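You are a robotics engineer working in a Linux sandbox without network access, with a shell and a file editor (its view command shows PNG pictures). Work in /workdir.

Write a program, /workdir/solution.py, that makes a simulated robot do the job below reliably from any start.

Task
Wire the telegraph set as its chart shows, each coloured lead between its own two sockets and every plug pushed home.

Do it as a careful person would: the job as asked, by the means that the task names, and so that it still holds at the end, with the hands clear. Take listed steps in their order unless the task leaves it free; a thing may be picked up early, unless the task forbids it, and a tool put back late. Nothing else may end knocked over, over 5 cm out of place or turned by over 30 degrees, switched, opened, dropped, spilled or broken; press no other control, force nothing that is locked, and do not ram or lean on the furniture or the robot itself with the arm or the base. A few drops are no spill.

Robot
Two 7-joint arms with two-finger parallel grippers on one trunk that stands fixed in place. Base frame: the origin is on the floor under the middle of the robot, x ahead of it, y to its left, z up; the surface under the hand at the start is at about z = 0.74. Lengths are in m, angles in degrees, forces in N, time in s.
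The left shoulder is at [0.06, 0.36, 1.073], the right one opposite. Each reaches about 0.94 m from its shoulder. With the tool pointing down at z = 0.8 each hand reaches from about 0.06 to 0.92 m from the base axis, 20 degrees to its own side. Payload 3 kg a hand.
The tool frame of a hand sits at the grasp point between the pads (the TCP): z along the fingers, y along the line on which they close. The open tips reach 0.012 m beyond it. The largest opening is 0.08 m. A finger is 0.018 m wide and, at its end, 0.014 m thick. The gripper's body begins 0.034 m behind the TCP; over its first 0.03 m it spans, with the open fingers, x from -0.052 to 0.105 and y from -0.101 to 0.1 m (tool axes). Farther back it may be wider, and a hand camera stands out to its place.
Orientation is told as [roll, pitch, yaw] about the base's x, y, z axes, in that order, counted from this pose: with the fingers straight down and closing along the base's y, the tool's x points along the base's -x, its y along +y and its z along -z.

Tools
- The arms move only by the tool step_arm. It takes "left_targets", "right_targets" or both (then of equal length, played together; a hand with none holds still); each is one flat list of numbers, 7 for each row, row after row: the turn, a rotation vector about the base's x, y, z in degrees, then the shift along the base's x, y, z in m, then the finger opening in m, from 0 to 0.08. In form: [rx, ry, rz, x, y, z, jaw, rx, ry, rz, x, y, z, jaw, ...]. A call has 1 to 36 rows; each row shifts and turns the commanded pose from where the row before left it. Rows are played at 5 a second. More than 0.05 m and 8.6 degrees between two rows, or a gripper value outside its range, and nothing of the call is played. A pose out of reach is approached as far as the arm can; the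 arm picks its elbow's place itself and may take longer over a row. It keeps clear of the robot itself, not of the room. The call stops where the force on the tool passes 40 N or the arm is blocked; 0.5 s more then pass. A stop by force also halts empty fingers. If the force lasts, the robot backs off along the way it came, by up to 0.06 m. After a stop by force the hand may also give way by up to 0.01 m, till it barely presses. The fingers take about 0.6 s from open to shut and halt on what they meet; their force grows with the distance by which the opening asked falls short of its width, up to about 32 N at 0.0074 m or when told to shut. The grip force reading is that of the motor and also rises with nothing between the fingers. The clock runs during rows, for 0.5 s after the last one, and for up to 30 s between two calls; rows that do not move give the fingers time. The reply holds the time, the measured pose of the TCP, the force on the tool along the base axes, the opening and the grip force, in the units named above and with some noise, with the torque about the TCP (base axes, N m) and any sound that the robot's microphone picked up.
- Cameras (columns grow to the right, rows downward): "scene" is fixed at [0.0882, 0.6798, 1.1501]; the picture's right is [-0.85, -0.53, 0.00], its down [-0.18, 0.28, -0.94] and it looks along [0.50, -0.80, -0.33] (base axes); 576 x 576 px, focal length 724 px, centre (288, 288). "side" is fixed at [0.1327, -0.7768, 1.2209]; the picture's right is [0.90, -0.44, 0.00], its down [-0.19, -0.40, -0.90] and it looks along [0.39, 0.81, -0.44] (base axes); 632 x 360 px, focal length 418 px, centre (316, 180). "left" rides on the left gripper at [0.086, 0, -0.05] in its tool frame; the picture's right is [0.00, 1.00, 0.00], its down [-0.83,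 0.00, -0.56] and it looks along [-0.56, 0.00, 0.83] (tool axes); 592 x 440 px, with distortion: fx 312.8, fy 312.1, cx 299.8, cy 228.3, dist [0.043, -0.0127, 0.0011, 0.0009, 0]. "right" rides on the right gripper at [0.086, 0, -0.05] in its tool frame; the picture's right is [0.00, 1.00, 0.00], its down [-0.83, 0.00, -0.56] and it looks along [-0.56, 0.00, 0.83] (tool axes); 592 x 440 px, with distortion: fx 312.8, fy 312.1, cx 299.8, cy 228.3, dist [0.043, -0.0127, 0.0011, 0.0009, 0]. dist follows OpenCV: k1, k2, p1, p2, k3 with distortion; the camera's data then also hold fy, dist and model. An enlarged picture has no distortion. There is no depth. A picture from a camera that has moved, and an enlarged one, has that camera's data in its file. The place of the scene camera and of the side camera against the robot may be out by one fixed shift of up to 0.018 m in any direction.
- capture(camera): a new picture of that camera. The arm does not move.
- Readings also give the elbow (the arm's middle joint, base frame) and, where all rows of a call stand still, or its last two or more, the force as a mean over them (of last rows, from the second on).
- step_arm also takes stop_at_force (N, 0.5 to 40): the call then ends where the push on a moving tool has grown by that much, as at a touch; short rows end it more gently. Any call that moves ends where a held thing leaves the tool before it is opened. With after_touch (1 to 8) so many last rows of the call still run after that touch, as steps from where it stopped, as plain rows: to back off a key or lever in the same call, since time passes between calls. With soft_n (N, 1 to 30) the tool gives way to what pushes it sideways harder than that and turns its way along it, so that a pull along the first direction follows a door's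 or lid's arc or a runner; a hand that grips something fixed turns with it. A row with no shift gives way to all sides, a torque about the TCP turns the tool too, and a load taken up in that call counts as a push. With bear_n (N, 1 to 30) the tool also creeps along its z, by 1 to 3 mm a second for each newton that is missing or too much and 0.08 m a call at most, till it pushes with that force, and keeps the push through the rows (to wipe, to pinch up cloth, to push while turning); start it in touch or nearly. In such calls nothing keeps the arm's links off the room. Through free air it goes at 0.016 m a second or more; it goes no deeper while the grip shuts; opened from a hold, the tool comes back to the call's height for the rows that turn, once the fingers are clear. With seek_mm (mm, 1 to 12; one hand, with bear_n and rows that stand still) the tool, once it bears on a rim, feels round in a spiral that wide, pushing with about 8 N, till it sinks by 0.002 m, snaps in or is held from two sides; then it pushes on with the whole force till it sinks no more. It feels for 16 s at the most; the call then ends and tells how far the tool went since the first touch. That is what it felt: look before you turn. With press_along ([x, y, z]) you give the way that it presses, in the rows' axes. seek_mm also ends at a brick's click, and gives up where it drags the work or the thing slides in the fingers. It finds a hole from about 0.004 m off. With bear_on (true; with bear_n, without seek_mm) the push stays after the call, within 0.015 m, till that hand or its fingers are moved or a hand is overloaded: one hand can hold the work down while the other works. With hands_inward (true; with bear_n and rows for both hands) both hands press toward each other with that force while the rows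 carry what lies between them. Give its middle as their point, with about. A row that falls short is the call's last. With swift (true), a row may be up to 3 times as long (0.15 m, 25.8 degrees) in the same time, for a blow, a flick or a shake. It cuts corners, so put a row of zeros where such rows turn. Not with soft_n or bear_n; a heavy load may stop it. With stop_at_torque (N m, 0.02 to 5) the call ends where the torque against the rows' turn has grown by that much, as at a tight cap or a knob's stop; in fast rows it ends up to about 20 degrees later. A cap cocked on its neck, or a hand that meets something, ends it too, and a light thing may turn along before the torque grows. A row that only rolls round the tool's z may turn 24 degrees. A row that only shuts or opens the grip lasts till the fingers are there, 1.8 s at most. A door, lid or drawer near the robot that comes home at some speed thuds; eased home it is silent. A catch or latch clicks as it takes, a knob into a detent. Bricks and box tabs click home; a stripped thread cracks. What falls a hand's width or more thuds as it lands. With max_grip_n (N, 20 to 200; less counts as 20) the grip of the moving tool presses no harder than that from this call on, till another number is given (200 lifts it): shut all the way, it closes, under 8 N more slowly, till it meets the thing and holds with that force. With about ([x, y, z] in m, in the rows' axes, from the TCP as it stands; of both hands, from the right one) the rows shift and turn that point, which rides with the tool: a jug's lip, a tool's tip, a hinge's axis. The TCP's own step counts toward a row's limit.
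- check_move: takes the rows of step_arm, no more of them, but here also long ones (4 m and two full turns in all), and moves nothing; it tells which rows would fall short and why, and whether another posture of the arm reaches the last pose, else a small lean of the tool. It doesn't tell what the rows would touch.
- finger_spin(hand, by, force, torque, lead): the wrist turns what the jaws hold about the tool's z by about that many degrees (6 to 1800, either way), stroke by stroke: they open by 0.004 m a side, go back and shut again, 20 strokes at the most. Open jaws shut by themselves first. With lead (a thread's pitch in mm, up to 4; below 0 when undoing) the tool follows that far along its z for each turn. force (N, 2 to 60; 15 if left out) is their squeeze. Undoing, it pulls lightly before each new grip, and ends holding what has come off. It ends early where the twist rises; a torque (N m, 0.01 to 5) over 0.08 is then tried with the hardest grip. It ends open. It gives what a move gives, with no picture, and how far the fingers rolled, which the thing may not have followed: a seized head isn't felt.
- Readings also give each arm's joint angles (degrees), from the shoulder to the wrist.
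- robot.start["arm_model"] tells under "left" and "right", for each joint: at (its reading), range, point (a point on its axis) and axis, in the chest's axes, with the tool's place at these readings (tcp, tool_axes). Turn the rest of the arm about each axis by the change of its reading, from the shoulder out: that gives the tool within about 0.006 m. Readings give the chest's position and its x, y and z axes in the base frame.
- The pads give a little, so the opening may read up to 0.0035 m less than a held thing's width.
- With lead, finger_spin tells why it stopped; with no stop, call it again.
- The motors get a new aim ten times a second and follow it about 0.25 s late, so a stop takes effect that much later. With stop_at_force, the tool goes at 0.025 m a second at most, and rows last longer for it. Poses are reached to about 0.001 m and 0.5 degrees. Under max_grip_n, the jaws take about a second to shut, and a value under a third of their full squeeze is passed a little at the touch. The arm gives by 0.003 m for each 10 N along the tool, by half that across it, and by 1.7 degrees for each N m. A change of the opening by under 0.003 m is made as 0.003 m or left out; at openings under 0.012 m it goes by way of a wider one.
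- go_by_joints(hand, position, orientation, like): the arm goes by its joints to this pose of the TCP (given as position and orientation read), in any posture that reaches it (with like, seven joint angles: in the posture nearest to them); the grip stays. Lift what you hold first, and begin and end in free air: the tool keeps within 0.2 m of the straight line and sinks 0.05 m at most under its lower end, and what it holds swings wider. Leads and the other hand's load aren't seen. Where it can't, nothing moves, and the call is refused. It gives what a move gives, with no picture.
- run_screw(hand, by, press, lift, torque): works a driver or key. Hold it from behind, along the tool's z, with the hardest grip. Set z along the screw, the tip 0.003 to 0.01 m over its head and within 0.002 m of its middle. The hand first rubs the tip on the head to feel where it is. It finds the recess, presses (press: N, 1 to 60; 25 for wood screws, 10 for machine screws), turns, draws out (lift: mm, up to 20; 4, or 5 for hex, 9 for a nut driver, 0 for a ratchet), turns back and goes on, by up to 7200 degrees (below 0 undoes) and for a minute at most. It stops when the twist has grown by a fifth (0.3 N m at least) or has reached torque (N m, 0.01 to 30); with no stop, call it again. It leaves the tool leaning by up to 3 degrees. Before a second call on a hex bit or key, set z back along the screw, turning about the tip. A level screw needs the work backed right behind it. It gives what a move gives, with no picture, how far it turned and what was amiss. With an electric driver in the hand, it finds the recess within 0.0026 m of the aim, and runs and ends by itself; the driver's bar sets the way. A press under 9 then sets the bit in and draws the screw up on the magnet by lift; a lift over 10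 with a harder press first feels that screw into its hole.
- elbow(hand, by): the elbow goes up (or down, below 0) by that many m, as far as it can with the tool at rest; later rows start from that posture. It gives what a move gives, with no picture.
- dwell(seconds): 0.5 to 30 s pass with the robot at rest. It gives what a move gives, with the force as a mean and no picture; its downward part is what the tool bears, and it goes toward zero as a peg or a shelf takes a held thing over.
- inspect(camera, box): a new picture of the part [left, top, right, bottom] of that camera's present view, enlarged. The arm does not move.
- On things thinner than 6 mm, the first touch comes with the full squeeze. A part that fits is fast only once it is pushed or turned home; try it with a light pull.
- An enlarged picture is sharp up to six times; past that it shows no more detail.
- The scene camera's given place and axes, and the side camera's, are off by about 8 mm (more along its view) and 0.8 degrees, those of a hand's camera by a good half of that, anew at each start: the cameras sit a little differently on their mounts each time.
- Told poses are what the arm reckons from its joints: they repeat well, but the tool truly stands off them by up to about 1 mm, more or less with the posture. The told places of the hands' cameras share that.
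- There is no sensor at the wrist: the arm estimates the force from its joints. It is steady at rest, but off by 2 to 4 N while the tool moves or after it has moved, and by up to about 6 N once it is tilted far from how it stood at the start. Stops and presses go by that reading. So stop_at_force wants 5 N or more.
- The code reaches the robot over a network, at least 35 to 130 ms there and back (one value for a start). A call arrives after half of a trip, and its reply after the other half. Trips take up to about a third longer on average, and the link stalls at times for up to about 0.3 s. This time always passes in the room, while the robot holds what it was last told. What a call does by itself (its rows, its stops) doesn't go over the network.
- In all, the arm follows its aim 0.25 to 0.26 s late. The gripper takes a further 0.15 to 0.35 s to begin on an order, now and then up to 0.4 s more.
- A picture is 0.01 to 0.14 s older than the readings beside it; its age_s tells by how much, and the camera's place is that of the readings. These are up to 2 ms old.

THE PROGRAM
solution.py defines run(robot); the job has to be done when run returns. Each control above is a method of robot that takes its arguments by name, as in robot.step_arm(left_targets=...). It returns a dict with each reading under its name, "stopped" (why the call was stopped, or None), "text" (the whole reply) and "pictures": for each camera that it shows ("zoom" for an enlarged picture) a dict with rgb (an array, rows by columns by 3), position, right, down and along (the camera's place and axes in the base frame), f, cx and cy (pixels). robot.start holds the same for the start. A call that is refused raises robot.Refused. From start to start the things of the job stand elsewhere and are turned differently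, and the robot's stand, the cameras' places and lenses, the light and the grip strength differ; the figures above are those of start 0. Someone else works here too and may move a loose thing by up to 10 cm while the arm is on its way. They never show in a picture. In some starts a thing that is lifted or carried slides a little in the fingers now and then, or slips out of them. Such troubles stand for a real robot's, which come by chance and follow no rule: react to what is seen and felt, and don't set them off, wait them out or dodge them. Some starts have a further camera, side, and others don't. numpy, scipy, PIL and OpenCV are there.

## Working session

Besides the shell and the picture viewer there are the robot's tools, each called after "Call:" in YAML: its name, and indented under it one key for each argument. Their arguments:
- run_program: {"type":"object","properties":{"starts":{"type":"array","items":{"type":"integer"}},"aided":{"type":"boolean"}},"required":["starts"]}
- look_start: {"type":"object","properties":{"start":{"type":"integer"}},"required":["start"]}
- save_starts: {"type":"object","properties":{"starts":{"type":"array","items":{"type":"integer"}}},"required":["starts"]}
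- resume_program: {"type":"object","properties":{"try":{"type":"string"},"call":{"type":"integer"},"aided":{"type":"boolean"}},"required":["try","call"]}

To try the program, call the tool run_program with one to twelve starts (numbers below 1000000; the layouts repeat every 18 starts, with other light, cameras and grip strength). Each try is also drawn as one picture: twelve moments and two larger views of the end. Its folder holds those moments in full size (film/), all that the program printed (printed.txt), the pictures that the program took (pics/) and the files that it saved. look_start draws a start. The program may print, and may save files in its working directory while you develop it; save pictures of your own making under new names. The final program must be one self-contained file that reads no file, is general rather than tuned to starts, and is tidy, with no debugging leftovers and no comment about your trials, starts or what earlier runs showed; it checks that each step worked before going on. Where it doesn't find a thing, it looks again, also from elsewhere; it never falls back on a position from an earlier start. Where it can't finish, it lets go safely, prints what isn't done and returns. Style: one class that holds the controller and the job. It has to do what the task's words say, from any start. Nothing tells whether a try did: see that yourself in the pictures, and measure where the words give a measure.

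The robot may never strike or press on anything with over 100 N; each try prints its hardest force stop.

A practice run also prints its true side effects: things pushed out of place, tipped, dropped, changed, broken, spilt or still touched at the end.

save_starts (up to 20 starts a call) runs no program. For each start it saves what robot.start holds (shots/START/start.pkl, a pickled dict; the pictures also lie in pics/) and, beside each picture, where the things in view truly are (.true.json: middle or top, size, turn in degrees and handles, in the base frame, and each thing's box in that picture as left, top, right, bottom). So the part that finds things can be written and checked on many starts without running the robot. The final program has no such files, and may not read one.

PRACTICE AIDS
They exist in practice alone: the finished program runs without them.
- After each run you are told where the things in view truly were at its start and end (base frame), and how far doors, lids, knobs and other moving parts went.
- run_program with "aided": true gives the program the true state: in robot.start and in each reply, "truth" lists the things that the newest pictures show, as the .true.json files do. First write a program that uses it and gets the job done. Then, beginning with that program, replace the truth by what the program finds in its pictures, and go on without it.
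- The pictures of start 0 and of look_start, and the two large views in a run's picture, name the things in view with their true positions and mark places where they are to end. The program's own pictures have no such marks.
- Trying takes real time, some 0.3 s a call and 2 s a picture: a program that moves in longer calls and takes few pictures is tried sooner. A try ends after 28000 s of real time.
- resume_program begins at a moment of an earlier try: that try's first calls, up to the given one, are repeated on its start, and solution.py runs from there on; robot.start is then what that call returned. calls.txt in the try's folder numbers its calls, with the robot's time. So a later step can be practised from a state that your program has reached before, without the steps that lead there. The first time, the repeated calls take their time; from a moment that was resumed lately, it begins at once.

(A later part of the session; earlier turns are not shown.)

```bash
                        for near in spread(place, yaw, np.array([[0, 0], [0.015, 0], [-0.015, 0], [0, 0.012], [0, -0.012]]))])

    def best_drop(self, hand, options):
        """Of (cost, pose) pairs, the cheapest pose at which the hand can come down."""
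        for _, pose in sorted(options, key=lambda option: option[0])[:15]:
            if self.can_move({hand: [self.at_height(pose, 0.06), self.at_height(pose, TIP_DROP)]}):
                return pose
        raise RuntimeError("there is no place to lay the lead down")

    # ------------------------------------------------------------------------------ handling leads

    def close_on(self, hand, colour, pose, widths):
        """Comes down at pose and grips; the fingers have to stop within widths."""
        if self.touch_down(hand, pose, 0.0012) < 0.0075:
            self.set_fingers(hand, 0.0)
            if widths[0] < self.readings[hand + "_opening"] < widths[1]:
                self.holding[hand] = colour
                return
            self.set_fingers(hand, OPENING)
        self.failed_grips.append(pose.place)
        self.rise([hand])
        raise RuntimeError(f"the grip on the {COLOURS[colour]} lead failed")

    def pick_plug(self, colour, grip):
        """Looks at the plug once more from just above it, and takes it."""
        hand = grip.hand
        self.move({hand: [self.at_height(grip.pose, SAFE_HEIGHT)]})
        view = self.look_closely(hand, grip.pose.place, 0.075)
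        close = self.map_table([view], grip.pose.place - [0.07, 0.07, 0], (0.14, 0.14))
        plug = fit_plug(close, colour, grip.pose.place + GRIP_BEHIND * heading(grip.pose.yaw))
        slant = wrap(grip.pose.yaw - plug.yaw)
        pose = Pose(plug.place - GRIP_BEHIND * heading(plug.yaw), grip.pose.yaw - slant + np.clip(slant, -18, 18), TILT)
        if plug.match < 0.6 or abs(slant) > 30 or not np.isfinite(self.clutter(close, colour, pose)):
            self.failed_grips.append(grip.pose.place)
            raise RuntimeError(f"the {COLOURS[colour]} plug does not lie as it seemed to")
        self.close_on(hand, colour, pose, (0.0112, 0.0145))

    def pick_cable(self, colour, grip):
        self.move({grip.hand: [self.at_height(grip.pose, SAFE_HEIGHT)]})
        self.close_on(grip.hand, colour, grip.pose, (0.0008, 0.0075))

    def lay_down(self, hand, pose):
        self.touch_down(hand, pose, 0.0012)
        self.release(hand)

    def release(self, hand):
        self.set_fingers(hand, OPENING)
        self.holding.pop(hand, None)
        self.rise([hand])

    def put_plug_down(self, hand):
        """Lays a held plug where it can be gripped again, with its cable neither taut nor bunched."""
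        colour, other = self.holding[hand], OTHER[hand]
        sockets = self.sockets_for(colour)
        hands, centre, radii = [hand], self.pose(hand).place, (0.0, 0.04, 0.08, 0.12)
        if len(sockets) == 1:
            socket = next(socket for socket in self.plugged if self.wanted[socket] == colour)
            hands, centre, radii = self.hands_for(sockets[0]), self.at_set(-0.08, SOCKET_Y[socket], 0), (0.22, 0.26, 0.3, 0.33)
        elif other in self.holding:
            centre, radii = self.pose(other).place, (0.32, 0.36)
        options = []
        for radius, way in product(radii, range(0, 360, 10)):
            yaw = way if min(radii) > 0 else 75.0 * SIDE[hand]
            pose = self.at_height(Pose(centre + radius * heading(way), self.wrist_yaw(hand, yaw), TILT), 0.06)
            if self.within_reach(hand, pose) and self.has_room(pose):
                travel = np.linalg.norm(pose.place - self.pose(hand).place) + abs(pose.yaw - self.pose(hand).yaw) / 400
                options.append((self.spot_cost(colour, pose.place, yaw, hands) + travel, pose))
        self.rise([hand])
        pose = self.best_drop(hand, options)
        if not self.move({hand: [self.at_height(pose, SAFE_HEIGHT - 0.02), pose]}, guard=15):
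            raise RuntimeError(f"the {COLOURS[colour]} lead is caught")
        self.lay_down(hand, pose)

    def pull_free(self, lead):
        """Peels a cable out from under the set by pulling the plug next to that place away from the set."""
        ends = [end for end in lead.ends if end.grip]
        if not ends:
            return self.free_end(lead, lead.ends[0])
        end = min(ends, key=lambda end: np.argmax(self.table.set_room[cells_of(self.table, end.path)] < 0.002))
        hand = end.grip.hand
        self.pick_plug(lead.colour, end.grip)
        start = self.at_height(self.pose(hand), 0.045)
        caught = end.path[np.argmax(self.table.set_room[cells_of(self.table, end.path)] < 0.002)]
        slack = np.linalg.norm((start.place - caught)[:2])
        aside = np.clip((caught - self.set_pose[:3]) @ heading(self.set_pose[3] + 90), -0.22, 0.22)
        goal = self.at_height(start._replace(place=self.at_set(-min(slack + 0.16, 0.3), aside, 0)), 0.09)
        past = start._replace(place=start.place + heading(self.set_pose[3]) * min(0.0, -0.12 - (start.place - self.set_pose[:3]) @ heading(self.set_pose[3])))
        self.move({hand: [start, self.at_height(past._replace(place=(2 * past.place + goal.place) / 3), 0.06), goal]}, guard=24)
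        self.move({hand: [shifted(self.pose(hand), 0.06 * heading(self.set_pose[3]))]}, guard=15)
        self.put_plug_down(hand)

    def rake(self, lead, end):
        """Draws a cable away from the set with the fingertips, next to a plug that the hand has no room at."""
        inward, left = heading(self.set_pose[3]), heading(self.set_pose[3] + 90)
        depth, aside = (self.set_pose[:3] - end.path) @ inward, end.path @ left
        for index in range(8, min(len(end.path), 50)):
            nearest = depth[max(0, index - 10):index + 10][np.abs(aside - aside[index])[max(0, index - 10):index + 10] < 0.018].min()
            start = Pose(end.path[index] + inward * (depth[index] - nearest + 0.013), self.set_pose[3], 15.0)
            if nearest < 0.043 or not np.isfinite(self.clutter(self.table, lead.colour, start)):
                continue
            stroke = -inward * np.clip(0.13 - depth[index], 0.04, 0.1)
            grip = self.best_grip(Grip(-side * start.place[1], hand, start) for hand, side in SIDE.items())
            if grip:
                self.opening[grip.hand] = 0.0
                self.move({grip.hand: [self.at_height(start, SAFE_HEIGHT)]})
                if self.touch_down(grip.hand, start, 0.0006) < 0.0075:
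                    self.move({grip.hand: [shifted(self.pose(grip.hand), stroke)]}, guard=15)
                    self.move({grip.hand: [shifted(self.pose(grip.hand), 0.008 * inward + 0.03 * UP)]})
                self.rise([grip.hand])
                self.opening[grip.hand] = OPENING
                return True
        return False

    def drag(self, lead, end):
        """Takes the lead as near to an end as it can be gripped, and draws that end to a better place."""
        far = next((other for other in lead.ends if other is not end), None)
        grip = self.best_grip(self.cable_grips(lead.colour, end.path))
        by_plug = not grip and far and far.grip
        grip = grip or by_plug
        if not grip:
            raise RuntimeError(f"the {COLOURS[lead.colour]} lead cannot be gripped anywhere")
        hand, held = grip.hand, grip.pose.place

        def trailing(tail, goal):
            """Where the end of a stretch of cable comes to lie, and how it points."""
            way, length = (tail - goal) * [1, 1, 0], np.linalg.norm((tail - held)[:2])
            return goal + way * min(1.0, length / np.linalg.norm(way)), yaw_of(way), np.linalg.norm(way) - length

        options = []
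        for distance, way in product((0.05, 0.08, 0.11, 0.15, 0.2), range(0, 360, 20)):
            goal = held + distance * heading(way)
            place, yaw, pulled = trailing(end.path[0], goal)
            swing = wrap(yaw - yaw_of(end.path[0] - held))
            pose = Pose(goal, grip.pose.yaw + swing, TILT)
            if pulled < 0.02 or abs(swing) > 70 or goal[0] < self.table.edge + 0.03 or not self.has_room(pose):
                continue
            cost = self.spot_cost(lead.colour, place, yaw, end.hands) + 5 * distance + abs(swing) / 150
            place, yaw, pulled = trailing(end.path[-1], goal)
            if far and pulled > 0.02:
                cost += 0.5 * self.spot_cost(lead.colour, place, yaw, far.hands)
            if self.within_reach(hand, pose) and (far or pulled < 0.01):
                options.append((cost, pose))
        pose = self.best_drop(hand, options)
        (self.pick_plug if by_plug else self.pick_cable)(lead.colour, grip)
        self.move({hand: [self.at_height(self.pose(hand), 0.035), self.at_height(pose, 0.035)]}, guard=18)
        self.lay_down(hand, self.pose(hand))

    def near_set(self, end):
        """Whether it is the set that keeps the hand from this end."""
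        return not end.grip and self.table.set_room[cells_of(self.table, end.path[0])][0] < 0.112

    def free_end(self, lead, end):
        if not (self.near_set(end) and self.rake(lead, end)):
            self.drag(lead, end)

    # ------------------------------------------------------------------------------ plugging in

    def waiting_pose(self, hand, socket, side=0):
        """A place above the table, in front of a socket or a hand's width to one side of it."""
        pose = Pose(self.at_set(-0.15, SOCKET_Y[socket] + 0.28 * side, 0), self.set_pose[3], TILT)
        return self.at_height(pose, SAFE_HEIGHT)

    def lift_by_both_plugs(self):
        """Lifts the lead up and back, past the ends of wired leads, which slip off it and so end up beneath it."""
        middle = (self.pose("left").place[1] + self.pose("right").place[1]) / 2
        inward = heading(self.set_pose[3])
        paths, turned = {}, {}
        for hand, side in SIDE.items():
            pose = self.pose(hand)
            back = Pose(self.at_set(-0.25, middle - self.set_pose[1] + 0.215 * side, 0.22), 80.0 * side + self.set_pose[3], TILT)
            paths[hand] = [shifted(pose, 0.05 * UP - 0.03 * inward), back]
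            turned[hand] = [Pose(self.at_set(-0.2, middle - self.set_pose[1] + 0.15 * side, 0.22), self.set_pose[3], TILT)]
        if not self.move(paths, guard=20):
            raise RuntimeError("the lead is caught")
        self.move(turned, step=0.025)

    def lift_by_one_plug(self, hand, socket):
        pose, goal = self.pose(hand), self.waiting_pose(hand, socket)
        way = (goal.place - pose.place) * [1, 1, 0]
        clear = self.at_height(shifted(pose, way * min(1.0, 0.05 / np.linalg.norm(way))), SAFE_HEIGHT)
        if not self.move({hand: [shifted(pose, 0.02 * UP), clear, goal]}, guard=20):
            raise RuntimeError("the lead is caught")

    def held_plug(self, hand):
        """Front of the held plug's barrel and its pitch, in the hand's frame."""
        if self.readings[hand + "_opening"] < 0.009:
            self.release(hand)
            raise RuntimeError("the plug has slipped out of the fingers")
        view = self.look_closely(hand, self.pose(hand).place - 0.008 * UP, 0.028)
        view.told_centre, view.told_axes = self.camera[hand]
        view.hand_turn = np.eye(3)
        front, pitch, match = fit_held_plug(remounted(view, self.mount[hand]), self.table_chroma[hand], self.holding[hand])
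        if match < 0.7 or not -24 < pitch < -2 or not 0.011 < front[0] < 0.028:
            raise RuntimeError("the plug sits badly in the fingers")
        return front, pitch

    def aim_at(self, hand, socket):
        """Brings the plug before its socket and gives the socket's place as this hand's camera sees it."""
        other = OTHER[hand]
        for _ in range(2):
            aim = Pose(self.at_set(-0.075, SOCKET_Y[socket], 0.06), self.set_pose[3], TILT)
            aside = self.waiting_pose(other, socket, SIDE[other]) if other in self.holding else self.rest(other)
            paths = {hand: [self.waiting_pose(hand, socket), aim], other: [aside, aside]}
            if not self.can_move(paths):
                raise RuntimeError(f"the {hand} hand does not reach {SOCKET_NAMES[socket]}")
            self.move(paths, step=0.025)
            view = self.look(hand)
            set_pose, (rings,) = self.fit_set([view], 0.007, [0.002, 0.003, 0.002, 0.3, 0.1])
            if socket in rings:
                return socket_places(set_pose)[socket]
            self.move({hand: [self.waiting_pose(hand, socket)]}, step=0.025)
            back = self.aimed(hand, self.at_set(0, SOCKET_Y[socket], 0), 0.36, self.set_pose[3], 40.0)
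            self.move({hand: [back]}, step=0.025)
            match, set_pose = search_set(self.look(hand), self.table_z + SOCKET_HEIGHT)
            if match > 0.4 and np.linalg.norm(set_pose[:3] - self.set_pose[:3]) > 0.008:
                self.set_pose = set_pose
                self.set_pose = self.fit_set([self.look(hand)], 0.02, [0.015, 0.015, 0.001, 1.0, 0.1])[0]
        raise RuntimeError(f"{SOCKET_NAMES[socket]} is not to be seen")

    def push_home(self, hand, place, front):
        """Feels for the hole and pushes; tells whether the plug went home."""
        inward = heading(self.set_pose[3])

        def gap():
            return (place - self.pose(hand).place - self.turn(hand).apply(front)) @ inward

        self.stay(hand, bear_n=22, seek_mm=5, press_along=inward.tolist())
        if "snap" not in self.readings["text"] and gap() < PIN - 0.003:
            self.stay(hand, bear_n=30, seek_mm=1, press_along=inward.tolist())
        return "snap" in self.readings["text"] or gap() < 0.001

    def insert(self, hand, socket):
        inward = heading(self.set_pose[3])
        for _ in range(3):
            place = self.aim_at(hand, socket)
            inward = heading(self.set_pose[3])
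            front, pitch = self.held_plug(hand)
            level = Pose(place, self.set_pose[3], np.clip(-pitch, 10.0, 18.0))
            tip = front + PIN * np.array([np.cos(np.radians(pitch)), 0, np.sin(np.radians(pitch))])
            touching = shifted(level, -turn_of(level).apply(tip))
            self.move({hand: [shifted(touching, -0.02 * inward)]}, step=0.02)
            if self.move({hand: [shifted(touching, -0.004 * inward)]}, guard=10) and self.push_home(hand, place, front):
                self.plugged.add(socket)
                self.release(hand)
                return
            self.move({hand: [shifted(self.pose(hand), -0.04 * inward)]}, step=0.01)
            self.rise([hand])
        raise RuntimeError(f"the plug does not go into {SOCKET_NAMES[socket]}")

    def wire(self, lead):
        """Plugs in both ends of a lead, held at the same time, or else the one end that can be had."""
        sockets = self.sockets_for(lead.colour)
        grips = [end.grip for end in lead.ends if end.grip]
        if len(grips) == 2 and np.linalg.norm(grips[0].pose.place - grips[1].pose.place) > 0.36:
            for grip in grips:
                self.pick_plug(lead.colour, grip)
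            self.lift_by_both_plugs()
            jobs = sorted(zip(SIDE, sockets), key=lambda job: -SIDE[job[0]] * self.at_set(0, SOCKET_Y[job[1]], 0)[1])
        else:
            grip = min(grips, key=lambda grip: grip.cost)
            jobs = [(grip.hand, sockets[0 if grip.hand == "left" else -1])]
            self.pick_plug(lead.colour, grip)
            self.lift_by_one_plug(*jobs[0])
        for hand, socket in jobs:
            try:
                self.insert(hand, socket)
            except RuntimeError as trouble:
                print(f"{COLOURS[lead.colour]} lead: {trouble}")
                self.rise([hand])

    def check_plugs(self):
        """Looks down on the plugs; gives those that stand out, each with its place, and forgets missing ones."""
        targets = {hand: self.at_set(-0.015, 0.14 * side, 0) for hand, side in SIDE.items()}
        self.move({hand: [self.aimed(hand, target, 0.27, self.set_pose[3], 80.0)] for hand, target in targets.items()})
        proud = {}
        for hand, sockets in zip(SIDE, (range(4), range(4, 8))):
            close = self.map_table([self.look_closely(hand, targets[hand], 0.15)], targets[hand] - [0.12, 0.16, 0], (0.24, 0.32), False)
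            gaps = {}
            for socket in sockets:
                home = self.at_set(-BARREL / 2, SOCKET_Y[socket], 0)
                plug = fit_plug(close, self.wanted[socket], home - 0.004 * heading(self.set_pose[3]))
                if plug.match > 0.6 and abs(wrap(plug.yaw - self.set_pose[3])) < 15:
                    gaps[socket] = (home - plug.place) @ heading(self.set_pose[3])
                else:
                    self.plugged.discard(socket)
            usual = np.clip(np.median([0.0, *gaps.values()]), -0.0015, 0.0015)
            proud.update({socket: gap - usual for socket, gap in gaps.items() if gap - usual > 0.0016})
        return proud

    def push_again(self, socket, gap):
        hand = self.hands_for(socket)[0]
        place = self.at_set(0, SOCKET_Y[socket], 0)
        pose = Pose(self.at_set(-gap - BARREL / 2 - GRIP_BEHIND, SOCKET_Y[socket], 0.007), self.set_pose[3], TILT)
        above = shifted(pose, 0.05 * turn_of(pose).apply(UP) - 0.01 * heading(pose.yaw))
        self.move({hand: [self.at_height(above, SAFE_HEIGHT), above], OTHER[hand]: [self.rest(OTHER[hand])] * 2})
        if self.move({hand: [pose]}, guard=10):
            self.set_fingers(hand, 0.0)
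            self.push_home(hand, place, turn_of(pose).inv().apply(place - gap * heading(pose.yaw) - pose.place))
        self.release(hand)

    # ------------------------------------------------------------------------------ the job

    def exposure(self, lead, other):
        """How many of a lead's loose plugs the other lead would be likely to cover once it is wired."""
        ys = SOCKET_Y[[socket for socket in range(8) if self.wanted[socket] == other.colour]]
        depth = (CABLE - np.ptp(ys)) / 2 + 0.06
        arc = np.linspace(0, np.pi, 30)
        loop = set_points(self.set_pose, np.column_stack([-depth * np.sin(arc) ** 0.5, ys.mean() + (np.ptp(ys) / 2 + 0.015) * np.cos(arc), 0 * arc]))
        return sum(np.exp(-(np.linalg.norm((loop - end.path[0])[:, :2], axis=1).min() / 0.05) ** 2) for end in lead.ends)

    def urgency(self, lead, leads):
        """Sort key of the leads: half-wired and uppermost ones first, then those with the least in their way."""
        trouble = sum(end.grip.cost if end.grip else 3.0 for end in lead.ends) + self.rearranged[lead.colour]
        harm = sum(self.exposure(other, lead) - self.exposure(lead, other) for other in leads if other is not lead)
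        return 10 * len(lead.covered) - 4 * (lead.anchor is not None) + trouble + 1.5 * harm

    def next_lead(self):
        """Surveys the table, from other places if a plug does not show, and takes one step on the best lead."""
        for shift in ((0, 0, 0), (0.08, 0, 0.04), (-0.06, 0, 0.08)):
            leads = self.survey(shift)
            if sum(end.plug is not None for lead in leads for end in lead.ends) == len(self.free_sockets()):
                break
        if not leads:
            raise RuntimeError("the remaining leads are not to be seen")
        leads.sort(key=lambda lead, every=tuple(leads): self.urgency(lead, every))
        for lead in leads:
            cramped = [end for end in lead.ends if self.near_set(end)]
            if (lead.trapped or cramped) and self.rearranged[lead.colour] < 5:
                self.rearranged[lead.colour] += 1
                return self.pull_free(lead) if lead.trapped else self.free_end(lead, cramped[0])
        lead = leads[0]
        blocked = [end for end in lead.ends if not end.grip]
        if len(blocked) == len(lead.ends) or blocked and self.rearranged[lead.colour] < 7:
            self.rearranged[lead.colour] += 1
            return self.free_end(lead, blocked[0])
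        return self.wire(lead)

    def step(self):
        """Does the next thing that needs doing; tells whether the job is done."""
        if self.set_pose is None and not self.wanted:
            self.calibrate()
        if not self.wanted:
            self.find_chart()
        if self.free_sockets():
            self.check_set()
            self.next_lead()
            return False
        proud = self.check_plugs()
        for socket, gap in proud.items():
            self.push_again(socket, gap)
        return not proud and not self.free_sockets()

    def let_go(self):
        """Lays down what the hands still hold and lifts them clear."""
        for hand in list(self.holding):
            try:
                if self.readings[hand + "_opening"] > 0.009:
                    self.put_plug_down(hand)
            except RuntimeError as trouble:
                print(f"laying a plug down: {trouble}")
            if hand in self.holding:
                self.lay_down(hand, self.pose(hand))
        self.opening = dict.fromkeys(SIDE, OPENING)
        self.rise(SIDE)

    def run(self):
        done = False
        for _ in range(30):
            for action in (self.step, self.let_go):
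                try:
                    done = action() or done
                except (RuntimeError, self.robot.Refused) as trouble:
                    print(f"setback: {trouble}")
            if done:
                break
        self.move({hand: [self.rest(hand)] for hand in SIDE})
        if done:
            print("all four leads are wired as the chart shows, and every plug is home")
        else:
            print("not done; sockets without a plug:", [SOCKET_NAMES[socket] for socket in self.free_sockets()])


def run(robot):
    Wiring(robot).run()
E
cat > src/z_dev.py <<'E'


# ================================================================================== development hooks
import pickle, time, traceback, functools, sys
np.set_printoptions(precision=4, suppress=True, linewidth=200)
MODE = "@MODE@"
TRACE = []
def note(*a):
    TRACE.append(" ".join(str(x) for x in a))
class Recorder:
    def __init__(self, robot):
        self._r = robot; self.Refused = robot.Refused; self.start = robot.start; self.log = [("start", {}, self.pack(robot.start))]; self.t = 0
    @staticmethod
    def pack(reply):
        out = dict(reply)
        if reply.get("pictures"):
            out["pictures"] = {k: {**p, "rgb": cv2.imencode(".png", np.ascontiguousarray(p["rgb"]))[1]} for k, p in reply["pictures"].items()}
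        return out
    def __getattr__(self, name):
        def call(**k):
            reply = getattr(self._r, name)(**k)
            self.log.append((name, k, self.pack(reply))); self.t = reply.get("time", self.t)
            if name == "step_arm":
                hs = [h for h in SIDE if h + "_targets" in k]; opt = {a: b for a, b in k.items() if not a.endswith("targets") and a != "press_along"}
                extra = [l for l in reply["text"].split("\n") if not l.startswith(("time", "left_", "right_", "chest", "left joints", "right joints", "truth", "stopped"))]
                note(f"      #{len(self.log)-1} t{self.t}", opt or "", *[f"{h[0]} {reply[h+'_position']} {reply[h+'_orientation']} F{reply[h+'_ft_force']} o{reply[h+'_opening']}" for h in hs], reply["stopped"] or "", *extra)
            elif name == "check_move":
                if "short" in reply["text"]: note("      check:", reply["text"][:130])
            else: note(f"      #{len(self.log)-1} {name} {k}")
            return reply
        return call
def brief(x):
    if isinstance(x, SimpleNamespace):
        if hasattr(x, "ends"): return f"<{COLOURS[x.colour]} cov{x.covered or ''} {'TRAPPED' if x.trapped else ''} " + " ".join(brief(e) for e in x.ends) + ">"
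        if hasattr(x, "plug"): return f"[{x.path[0,:2].round(3)} " + (f"{x.plug.yaw:.0f} m{x.plug.match:.2f}" if x.plug else "noplug") + f" L{len(x.path)*5} " + (f"{x.grip.hand[0]} {x.grip.cost:.2f}" if x.grip else "NOGRIP") + "]"
        return "."
    if isinstance(x, (list, tuple)): return "(" + ", ".join(brief(e) for e in x) + ")"
    if isinstance(x, float): return f"{x:.4g}"
    return str(x)
def traced(f, name):
    @functools.wraps(f)
    def g(*a, **k):
        if name not in QUIET: note(">", name, brief(a[1:] if isinstance(a[0], Wiring) else a))
        t = time.process_time()
        try: r = f(*a, **k)
        except Exception as e:
            note("!", name, repr(e)); raise
        if r is not None: note("<", name, brief(r), f"{time.process_time()-t:.1f}s")
        if name == "calibrate": note("mount", {h: (m * np.repeat([1e3, 57.3], 3)).round(2) for h, m in a[0].mount.items()}, a[0].table_z, a[0].table_chroma)
        if name == "survey": note("edge", a[0].table.edge)
        return r
    return g
QUIET = {"fit_set", "search_set", "fit_held_plug", "read_chart", "touch_down", "survey", "held_plug", "aim_at", "push_home"}
for n in "calibrate check_set fit_set survey wire pull_free rake drag put_plug_down pick_plug pick_cable insert aim_at push_home touch_down check_plugs push_again lift_by_both_plugs lift_by_one_plug".split():
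    setattr(Wiring, n, traced(getattr(Wiring, n), n))
for n in "search_set read_chart fit_held_plug".split(): globals()[n] = traced(globals()[n], n)
_print = print
def print(*a):
    note("PRINT", *a); _print(*a)
def run(robot):
    rec = Recorder(robot); job = Wiring(rec)
    try:
        if MODE == "look":
            job.calibrate(); job.find_chart(); job.check_set(); job.survey()
        else: job.run()
    except BaseException:
        note(traceback.format_exc()); _print(traceback.format_exc()[-700:])
    finally:
        open("trace.txt", "w").write("\n".join(TRACE) + "\n"); pickle.dump(rec.log, open("log.pkl", "wb"))
        _print("steps:", " ".join(l.split()[1] for l in TRACE if l.startswith("> ") and l.split()[1] in ("wire", "rake", "drag", "pull_free", "put_plug_down", "push_again")))
E
cat > tools/build.sh <<'E'
#!/bin/bash
cd /workdir
if [ "$1" = final ]; then cat src/a_head.py src/b_table.py src/c_class.py > solution.py
else cat src/a_head.py src/b_table.py src/c_class.py src/z_dev.py | sed "s/@MODE@/$1/" > solution.py; fi
python3 -m py_compile solution.py
E
chmod +x tools/build.sh; tools/build.sh look
```

```text
(no output)
```

Call:
run_program:
  starts: [0,10]
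  aided: true

```text
start 0: the program ran to its end; ended at 28 s after 32 calls; force stops 0; side effects: none; picture: runs/012_start0/film.png
truly, at the start (base frame, m): red lead middle [0.432, -0.025, 0.743]; red plug middle [0.473, 0.209, 0.747], turned -9.0 degrees; red plug middle [0.392, -0.259, 0.747], turned 170.0 degrees; yellow lead middle [0.352, -0.131, 0.743]; yellow plug middle [0.338, 0.106, 0.747], turned 4.0 degrees; yellow plug middle [0.37, -0.369, 0.747], turned -176.0 degrees; blue lead middle [0.469, -0.145, 0.743]; blue plug middle [0.434, 0.085, 0.75], turned 22.0 degrees; blue plug middle [0.465, -0.382, 0.747], turned -179.0 degrees; green lead middle [0.419, 0.045, 0.743]; green plug middle [0.458, 0.278, 0.747], turned -3.0 degrees; green plug middle [0.334, -0.174, 0.747], turned 147.0 degrees; lens tube middle [0.555, 0.415, 0.8], turned -90.0 degrees; telegraph set middle [0.616, -0.11, 0.813], turned -83.0 degrees; black eyepiece middle [0.5, 0.415, 0.77], turned -90.0 degrees; wiring chart middle [0.838, -0.109, 0.873], turned -94.0 degrees
truly, at the end (base frame, m): red lead middle [0.432, -0.025, 0.743]; red plug middle [0.473, 0.209, 0.747], turned -9.0 degrees; red plug middle [0.392, -0.259, 0.747], turned 170.0 degrees; yellow lead middle [0.352, -0.131, 0.743]; yellow plug middle [0.338, 0.106, 0.747], turned 4.0 degrees; yellow plug middle [0.37, -0.369, 0.747], turned -176.0 degrees; blue lead middle [0.469, -0.145, 0.743]; blue plug middle [0.434, 0.085, 0.75], turned 22.0 degrees; blue plug middle [0.465, -0.382, 0.747], turned -179.0 degrees; green lead middle [0.419, 0.045, 0.743]; green plug middle [0.458, 0.278, 0.747], turned -3.0 degrees; green plug middle [0.334, -0.174, 0.747], turned 147.0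 degrees; swivel mirror middle [0.444, 0.415, 0.784], turned -75.0 degrees; black eyepiece middle [0.5, 0.415, 0.77], turned -90.0 degrees; lens tube middle [0.555, 0.415, 0.8], turned -90.0 degrees; optics block middle [0.5, 0.415, 0.757], turned -90.0 degrees
steps:

start 10: the program ran to its end; ended at 32 s after 33 calls; force stops 0; side effects: none; picture: runs/012_start10/film.png
truly, at the start (base frame, m): red lead middle [0.713, 0.076, 0.743]; red plug middle [0.759, 0.31, 0.747], turned -11.0 degrees; red plug middle [0.666, -0.157, 0.747], turned 170.0 degrees; yellow lead middle [0.515, -0.031, 0.743]; yellow plug middle [0.505, 0.207, 0.747], turned 3.0 degrees; yellow plug middle [0.527, -0.268, 0.747], turned -177.0 degrees; blue lead middle [0.586, -0.123, 0.743]; blue plug middle [0.582, 0.115, 0.747], turned 0.0 degrees; blue plug middle [0.586, -0.361, 0.747], turned -180.0 degrees; green lead middle [0.491, -0.123, 0.743]; green plug middle [0.474, 0.115, 0.747], turned 4.0 degrees; green plug middle [0.506, -0.36, 0.747], turned -176.0 degrees; knurled nut middle [0.505, 0.37, 0.747], turned -90.0 degrees; telegraph set middle [0.761, -0.076, 0.815], turned -90.0 degrees; swivel mirror middle [0.594, 0.415, 0.784], turned -75.0 degrees; new wheel middle [0.63, -0.535, 0.772], turned -90.0 degrees
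truly, at the end (base frame, m): red lead middle [0.713, 0.076, 0.743]; red plug middle [0.759, 0.31, 0.747], turned -11.0 degrees; red plug middle [0.666, -0.157, 0.747], turned 170.0 degrees; yellow lead middle [0.515, -0.031, 0.743]; yellow plug middle [0.505, 0.207, 0.747], turned 3.0 degrees; yellow plug middle [0.527, -0.268, 0.747], turned -177.0 degrees; blue lead middle [0.586, -0.123, 0.743]; blue plug middle [0.582, 0.115, 0.747], turned 0.0 degrees; blue plug middle [0.586, -0.361, 0.747], turned -180.0 degrees; green lead middle [0.491, -0.123, 0.743]; green plug middle [0.474, 0.115, 0.747], turned 4.0 degrees; green plug middle [0.506, -0.36, 0.747], turned -176.0 degrees; brass column middle [0.5, 0.455, 0.757], turned -90.0 degrees; knurled nut middle [0.505, 0.37, 0.747], turned -90.0 degrees; swivel mirror middle [0.594, 0.415, 0.784], turned -75.0 degrees; black eyepiece middle [0.65, 0.415, 0.77], turned -90.0 degrees
steps:
```

```bash
cd /workdir && cut -c1-420 runs/012_start10/trace.txt | grep -v '^      #'
```

```text
> calibrate ()
< search_set (0.8055596, [ 0.71  -0.072  0.774  0.     0.   ]) 3.2s
< fit_set ([ 0.6984 -0.0755  0.7746 -0.0965  0.3523], ((0, 1, 2, 3, 4, 5), (2, 3, 4, 5, 6, 7), (0, 1, 2, 3), (4, 5, 6, 7), (0, 1, 2, 3, 4), (), (0, 1, 2, 3, 4, 5, 6, 7), (4, 5, 6, 7), (0, 1, 2, 3, 4), (4, 5, 6, 7))) 0.4s
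< fit_set ([ 0.6983 -0.0755  0.7747 -0.1157  0.4572], ((0, 1, 2, 3, 4, 5), (2, 3, 4, 5, 6, 7), (0, 1, 2, 3), (0, 1, 2, 3, 4, 5, 6, 7), (0, 1, 2, 3, 4), (3, 4, 5, 6, 7), (0, 1, 2, 3, 4, 5, 6, 7), (4, 5, 6, 7), (0, 1, 2, 3, 4), (4, 5, 6, 7))) 0.3s
< fit_set ([ 0.6983 -0.0755  0.7747 -0.1182  0.4664], ((0, 1, 2, 3, 4, 5), (2, 3, 4, 5, 6, 7), (0, 1, 2, 3), (0, 1, 2, 3, 4, 5, 6, 7), (0, 1, 2, 3, 4), (3, 4, 5, 6, 7), (0, 1, 2, 3, 4, 5, 6, 7), (4, 5, 6, 7), (0, 1, 2, 3, 4), (4, 5, 6, 7))) 0.2s
mount {'left': array([-8.33, -0.85, 11.06, -0.05,  0.41, -0.77]), 'right': array([ 2.73, -2.48,  0.93,  0.27,  0.07, -0.13])} 0.7389222135447315 {'left': array([ 0.272 , -0.4671], dtype=float32), 'right': array([ 0.2805, -0.4712], dtype=float32)}
< read_chart (2, 0, 0, 1, 2, 3, 1, 3) 0.1s
> check_set ()
< fit_set ([ 0.6984 -0.0756  0.7749 -0.1257  0.4598], ((0, 1, 2, 3, 4, 5), (2, 3, 4, 5, 6, 7))) 0.0s
< survey (<red cov TRAPPED [[0.596 0.414] -64 m0.71 L760 NOGRIP] [[ 0.666 -0.152] -101 m0.97 L760 NOGRIP]>, <yellow cov  [[0.506 0.206] 94 m0.97 L480 l -0.04] [[ 0.526 -0.264] -89 m0.96 L480 r 1.01]>, <green cov  [[0.474 0.114] 94 m0.98 L480 l 1.04] [[ 0.504 -0.355] -87 m0.97 L480 r -0.07]>, <blue cov  [[0.582 0.114] 90 m0.96 L485 l -0.02] [[ 0.584 -0.36 ] -89 m0.96 L485 r -0.07]>) 1.4s
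edge 0.42036488959182583
```

```bash
cd /workdir && ls . src tools runs && wc -l src/* && cat tools/build.sh && cat src/a_head.py
```

```text
.:
__pycache__
pics
runs
shots
solution.py
src
start0
tmp
tools

runs:
002_start0
003_start0
004_start0
005_start0
006_start0
007_start1
007_start10
007_start11
007_start12
007_start2
007_start3
007_start4
007_start5
007_start6
007_start7
007_start8
007_start9
008_start0
008_start13
008_start14
008_start15
008_start16
008_start17
009_start10
009_start7
010_start10
010_start28
011_start1
011_start10
012_start0
012_start10

src:
a_head.py
b_table.py
c_class.py
z_dev.py

tools:
allv.py
ba0.py
base.py
build.sh
cam.py
colstat.py
e1.py
e2.py
e3.py
e4.py
e5.py
e6.py
e7.py
e8.py
logm.py
mont.py
seg0.py
t_hand.py
t_set.py
tops.py
  240 src/a_head.py
  128 src/b_table.py
  782 src/c_class.py
   70 src/z_dev.py
 1220 total
#!/bin/bash
cd /workdir
if [ "$1" = final ]; then cat src/a_head.py src/b_table.py src/c_class.py > solution.py
else cat src/a_head.py src/b_table.py src/c_class.py src/z_dev.py | sed "s/@MODE@/$1/" > solution.py; fi
python3 -m py_compile solution.py
"""Wires the telegraph set as its chart shows.

The robot finds the set and calibrates both hand cameras on its sockets, reads the chart, and then
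works lead by lead: it maps the table, frees plugs that cannot be gripped where they lie, lifts a
lead by both plugs and pushes them home.  It looks again after every step and goes on from what it
sees.  Lengths are in m, angles in degrees, forces in N.
"""

from collections import namedtuple
from itertools import combinations, product
from types import SimpleNamespace

import cv2
import numpy as np
from scipy.optimize import least_squares, minimize
from scipy.sparse import coo_matrix
from scipy.sparse.csgraph import dijkstra
from scipy.spatial.transform import Rotation

SIDE = {"left": 1, "right": -1}
OTHER = {"left": "right", "right": "left"}
UP = np.array([0.0, 0.0, 1.0])

# The leads' colours, and their log(R/G), log(B/G) less that of the wooden table.
COLOURS = ("red", "yellow", "green", "blue")
CHROMA = np.array([[1.15, 0.2], [0.1, -1.4], [-1.05, -0.28], [-0.75, 1.13]])
COLOUR_FLOOR = np.array([0.3, 0.25, 0.3, 0.48])

# The set.  Its frame lies in the middle of the row of sockets: x into the set, y to the left.
SOCKET_NAMES = ("BATTERY -", "BATTERY +", "KEY 1", "KEY 2", "NEEDLE 1", "NEEDLE 2", "SOUNDER 1", "SOUNDER 2")
BOX_PITCH = 0.130
SOCKET_Y = np.array([(1.5 - k // 2) * BOX_PITCH + (0.5 - k % 2) * 0.058 for k in range(8)])
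SOCKET_HEIGHT = 0.034
SET_DEPTH, SET_HALF_WIDTH = 0.125, 0.265

# A lead.
PIN, BARREL, SLEEVE = 0.014, 0.026, 0.010
BARREL_RADIUS = 0.007
CABLE = 0.43

# The hand.
TILT = 12.0            # forward lean with a plug, which keeps the gripper's body off the set's top
OPENING = 0.026
GRIP_BEHIND = 0.005    # of the TCP behind the middle of the barrel
TIP_DROP = 0.0136      # of the fingertips below the TCP
SAFE_HEIGHT = 0.18     # of the TCP above the table, clear of everything that stands on it

CELL = 0.001           # of the table maps

Pose = namedtuple("Pose", "place yaw tilt")
Plug = namedtuple("Plug", "place yaw match")
Grip = namedtuple("Grip", "cost hand pose")


# ---------------------------------------------------------------------------------- geometry

def heading(yaw):
    return np.array([np.cos(np.radians(yaw)), np.sin(np.radians(yaw)), 0.0])


def yaw_of(vector):
    return np.degrees(np.arctan2(vector[1], vector[0]))


def wrap(angle):
    return (angle + 180.0) % 360.0 - 180.0


def turn_of(pose):
    """Turn of a hand, whose frame has x ahead, y to the left and z up while the fingers point down."""
    return Rotation.from_euler("yz", [-pose.tilt, pose.yaw], degrees=True)


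def shifted(pose, by):
    return pose._replace(place=pose.place + by)


def grid(*axes):
    return np.array(list(product(*axes)), float)


def spread(place, yaw, offsets):
    """Level offsets (ahead, to the left) from a place with a heading, as points."""
    return place + offsets[:, :1] * heading(yaw) + offsets[:, 1:] * heading(yaw + 90)


def set_points(set_pose, points):
    """Points of the set's frame in the base frame; set_pose is x, y, z, yaw and the slope of the row."""
    return set_pose[:3] + Rotation.from_euler("xz", set_pose[[4, 3]], degrees=True).apply(points)


def socket_places(set_pose):
    return set_points(set_pose, np.outer(SOCKET_Y, [0, 1, 0]))


# What the gripper covers as seen from above, relative to the TCP.
FINGERS = grid(np.arange(-0.010, 0.0111, 0.003), np.arange(-0.028, 0.0281, 0.004))
CAMERA = grid(np.arange(-0.125, -0.04, 0.01), [-0.022, 0.0, 0.022])
BODY = np.vstack([grid([-0.04, -0.01, 0.018], np.linspace(-0.101, 0.101, 15)), grid([0.043], [-0.017, 0.017]), CAMERA])


# ---------------------------------------------------------------------------------- pictures

def camera_axes(picture):
    left, _, right = np.linalg.svd(np.array([picture["right"], picture["down"], picture["along"]], float))
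    return left @ right


def remounted(view, mount):
    """The view with a correction of its camera's mount: a shift and a turn in the hand's frame."""
    centre = view.told_centre + view.hand_turn @ mount[:3]
    axes = Rotation.from_rotvec(view.hand_turn @ mount[3:]).apply(view.told_axes)
    return SimpleNamespace(**{**vars(view), "centre": centre, "axes": axes})


def project(view, points):
    pixels = (points - view.centre) @ (view.lens @ view.axes).T
    return pixels[..., :2] / pixels[..., 2:]


def rectify(view, image, corner, across, down, size):
    """The image of a view on a plane grid with the given corner and steps."""
    homography = view.lens @ view.axes @ np.column_stack([across, down, corner - view.centre])
    return cv2.warpPerspective(image, homography, size, flags=cv2.INTER_LINEAR | cv2.WARP_INVERSE_MAP)


def silhouette(view, points):
    """Mask of the convex body with these corners."""
    mask = np.zeros(view.rgb.shape[:2], np.uint8)
    cv2.fillConvexPoly(mask, cv2.convexHull(project(view, points).round().astype(np.int32)), 1)
    return mask


def disc(diameter):
    return cv2.getStructuringElement(cv2.MORPH_ELLIPSE, (diameter, diameter))


def chroma_of(rgb):
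    smooth = cv2.GaussianBlur(rgb.astype(np.float32), (0, 0), 0.6) + 4
    return np.log(smooth[..., [0, 2]] / smooth[..., [1]])


def colour_scores(rgb, table_chroma):
    """For each lead colour, how far a pixel's chroma lies on the way from the table's (0) to it (1)."""
    chroma = chroma_of(rgb) - table_chroma
    scale = (CHROMA ** 2).sum(1)
    along, aside = chroma @ CHROMA.T / scale, chroma @ (CHROMA[:, ::-1] * [1, -1]).T / scale
    return (along - 0.7 * np.abs(aside)).astype(np.float32)


def colour_labels(scores):
    """Index of the lead colour that each pixel has, or -1."""
    excess = scores - COLOUR_FLOOR
    return np.where(excess.max(-1) > 0, excess.argmax(-1), -1)


def peak(response):
    """Height and place (column, row) of the maximum; a maximum on the border has no height."""
    _, height, _, (col, row) = cv2.minMaxLoc(response)
    if not (0 < col < response.shape[1] - 1 and 0 < row < response.shape[0] - 1):
        return 0.0, np.array([col, row], float)
    lines = response[row, col - 1:col + 2], response[row - 1:row + 2, col]
    return height, np.array([col, row]) + [0.5 * (a - c) / (a - 2 * b + c - 1e-9) for a, b, c in lines]


# ---------------------------------------------------------------------------------- the set and its chart

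def search_set(view, socket_z):
    """Best match of the four light panels in a view, and the set's pose for it."""
    step = 0.004
    y, z = np.meshgrid(np.arange(-0.272, 0.2721, step), np.arange(0.040, -0.0281, -step))
    across = np.clip((0.055 - np.abs(y % BOX_PITCH - BOX_PITCH / 2)) / step + 0.5, 0, 1) * (np.abs(y) < 2 * BOX_PITCH)
    panels = (across * np.clip((0.023 - np.abs(z - 0.0065)) / step + 0.5, 0, 1)).astype(np.float32)
    light = cv2.GaussianBlur(np.sqrt(view.rgb[..., 1].astype(np.float32)), (0, 0), 1.0)
    best = 0.0, None
    for yaw, x in product(np.arange(-36, 36.1, 2), np.arange(0.42, 0.92, 0.005)):
        left = heading(yaw + 90)
        corner = np.array([x, 0, socket_z + 0.040]) - 0.6 * left
        strip = rectify(view, light, corner, step * left, -step * UP, (301, len(panels)))
        response = cv2.matchTemplate(strip, panels, cv2.TM_CCOEFF_NORMED)[0]
        if response.max() > best[0]:
            middle = corner + (response.argmax() * step + 0.272) * left
            best = response.max(), np.array([middle[0], middle[1], socket_z, yaw, 0.0])
    return best


def find_rings(view, set_pose, sockets, reach):
    """Pixels of the brass rings that show within reach of where these sockets are expected."""
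    step, half = 0.00025, 36
    radius = np.hypot(*np.mgrid[-half:half + 1, -half:half + 1]) * step
    ring = np.where(radius < 0.002, -0.2, np.clip((radius - 0.007) / 0.0005 + 0.5, 0, 1)).astype(np.float32)
    light = view.rgb[..., 1:].astype(np.float32).sum(-1)
    margin = int(reach / step)
    size = 2 * (margin + half) + 1
    across, down = step * heading(set_pose[3] + 90), -step * UP
    found = {}
    for socket in sockets:
        place = socket_places(set_pose)[socket]
        patch = rectify(view, light, place - (margin + half) * (across + down), across, down, (size, size))
        match, (col, row) = peak(cv2.matchTemplate(patch, ring, cv2.TM_CCOEFF_NORMED))
        pixel = project(view, place + (col - margin) * across + (row - margin) * down)
        if match > 0.8 and np.all((pixel > 14) & (pixel < np.array(light.shape[::-1]) - 14)):
            found[socket] = pixel
    return found


def chart_dots(view, table_chroma):
    """Round dots of the leads' colours on light paper, as rows of column, row, radius and colour."""
    labels = colour_labels(colour_scores(view.rgb, table_chroma) - [0.0, 0.08, 0.0, 0.1])
    light = view.rgb.min(-1)
    paper = (labels < 0) & (light > 0.55 * cv2.dilate(light, disc(25))) & (light > 45)
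    around = np.array([heading(angle)[:2] for angle in range(0, 360, 10)])
    dots = []
    for colour in range(len(COLOURS)):
        depth = cv2.distanceTransform((labels == colour).astype(np.uint8), cv2.DIST_L2, cv2.DIST_MASK_PRECISE)
        tops = (depth >= cv2.dilate(depth, disc(15))) & (depth > 2.5)
        for centre in cv2.connectedComponentsWithStats(cv2.dilate(tops.astype(np.uint8), disc(5)))[3][1:]:
            radius = cv2.getRectSubPix(depth, (3, 3), tuple(centre)).max()
            cols, rows = (centre + around * (1.4 * radius + 2)).round().astype(int).T
            inside = (cols >= 0) & (cols < light.shape[1]) & (rows >= 0) & (rows < light.shape[0])
            if inside.all() and paper[rows, cols].mean() > 0.68:
                dots.append([*centre, radius, colour])
    return np.array(dots).reshape(-1, 4)


def read_chart(view, table_chroma):
    """Colour of each socket, from the chart's row of eight dots, or None."""
    dots = chart_dots(view, table_chroma)
    for first, last in combinations(dots[np.argsort(-dots[:, 0])], 2):
        span = last[:2] - first[:2]
        offsets = dots[:, :2] - first[:2]
        along, aside = offsets @ span / (span @ span), offsets @ [span[1], -span[0]] / (span @ span)
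        in_row = (np.abs(aside) < 0.015) & (np.abs(along - 0.5) < 0.51)
        if in_row.sum() != 8:
            continue
        colours = dots[in_row, 3][np.argsort(along[in_row])].astype(int)
        gaps = np.diff(np.sort(along[in_row]))
        if np.array_equal(np.bincount(colours), [2, 2, 2, 2]) and gaps.max() < 2.2 * gaps.min():
            return [int(colour) for colour in colours]
    return None
```

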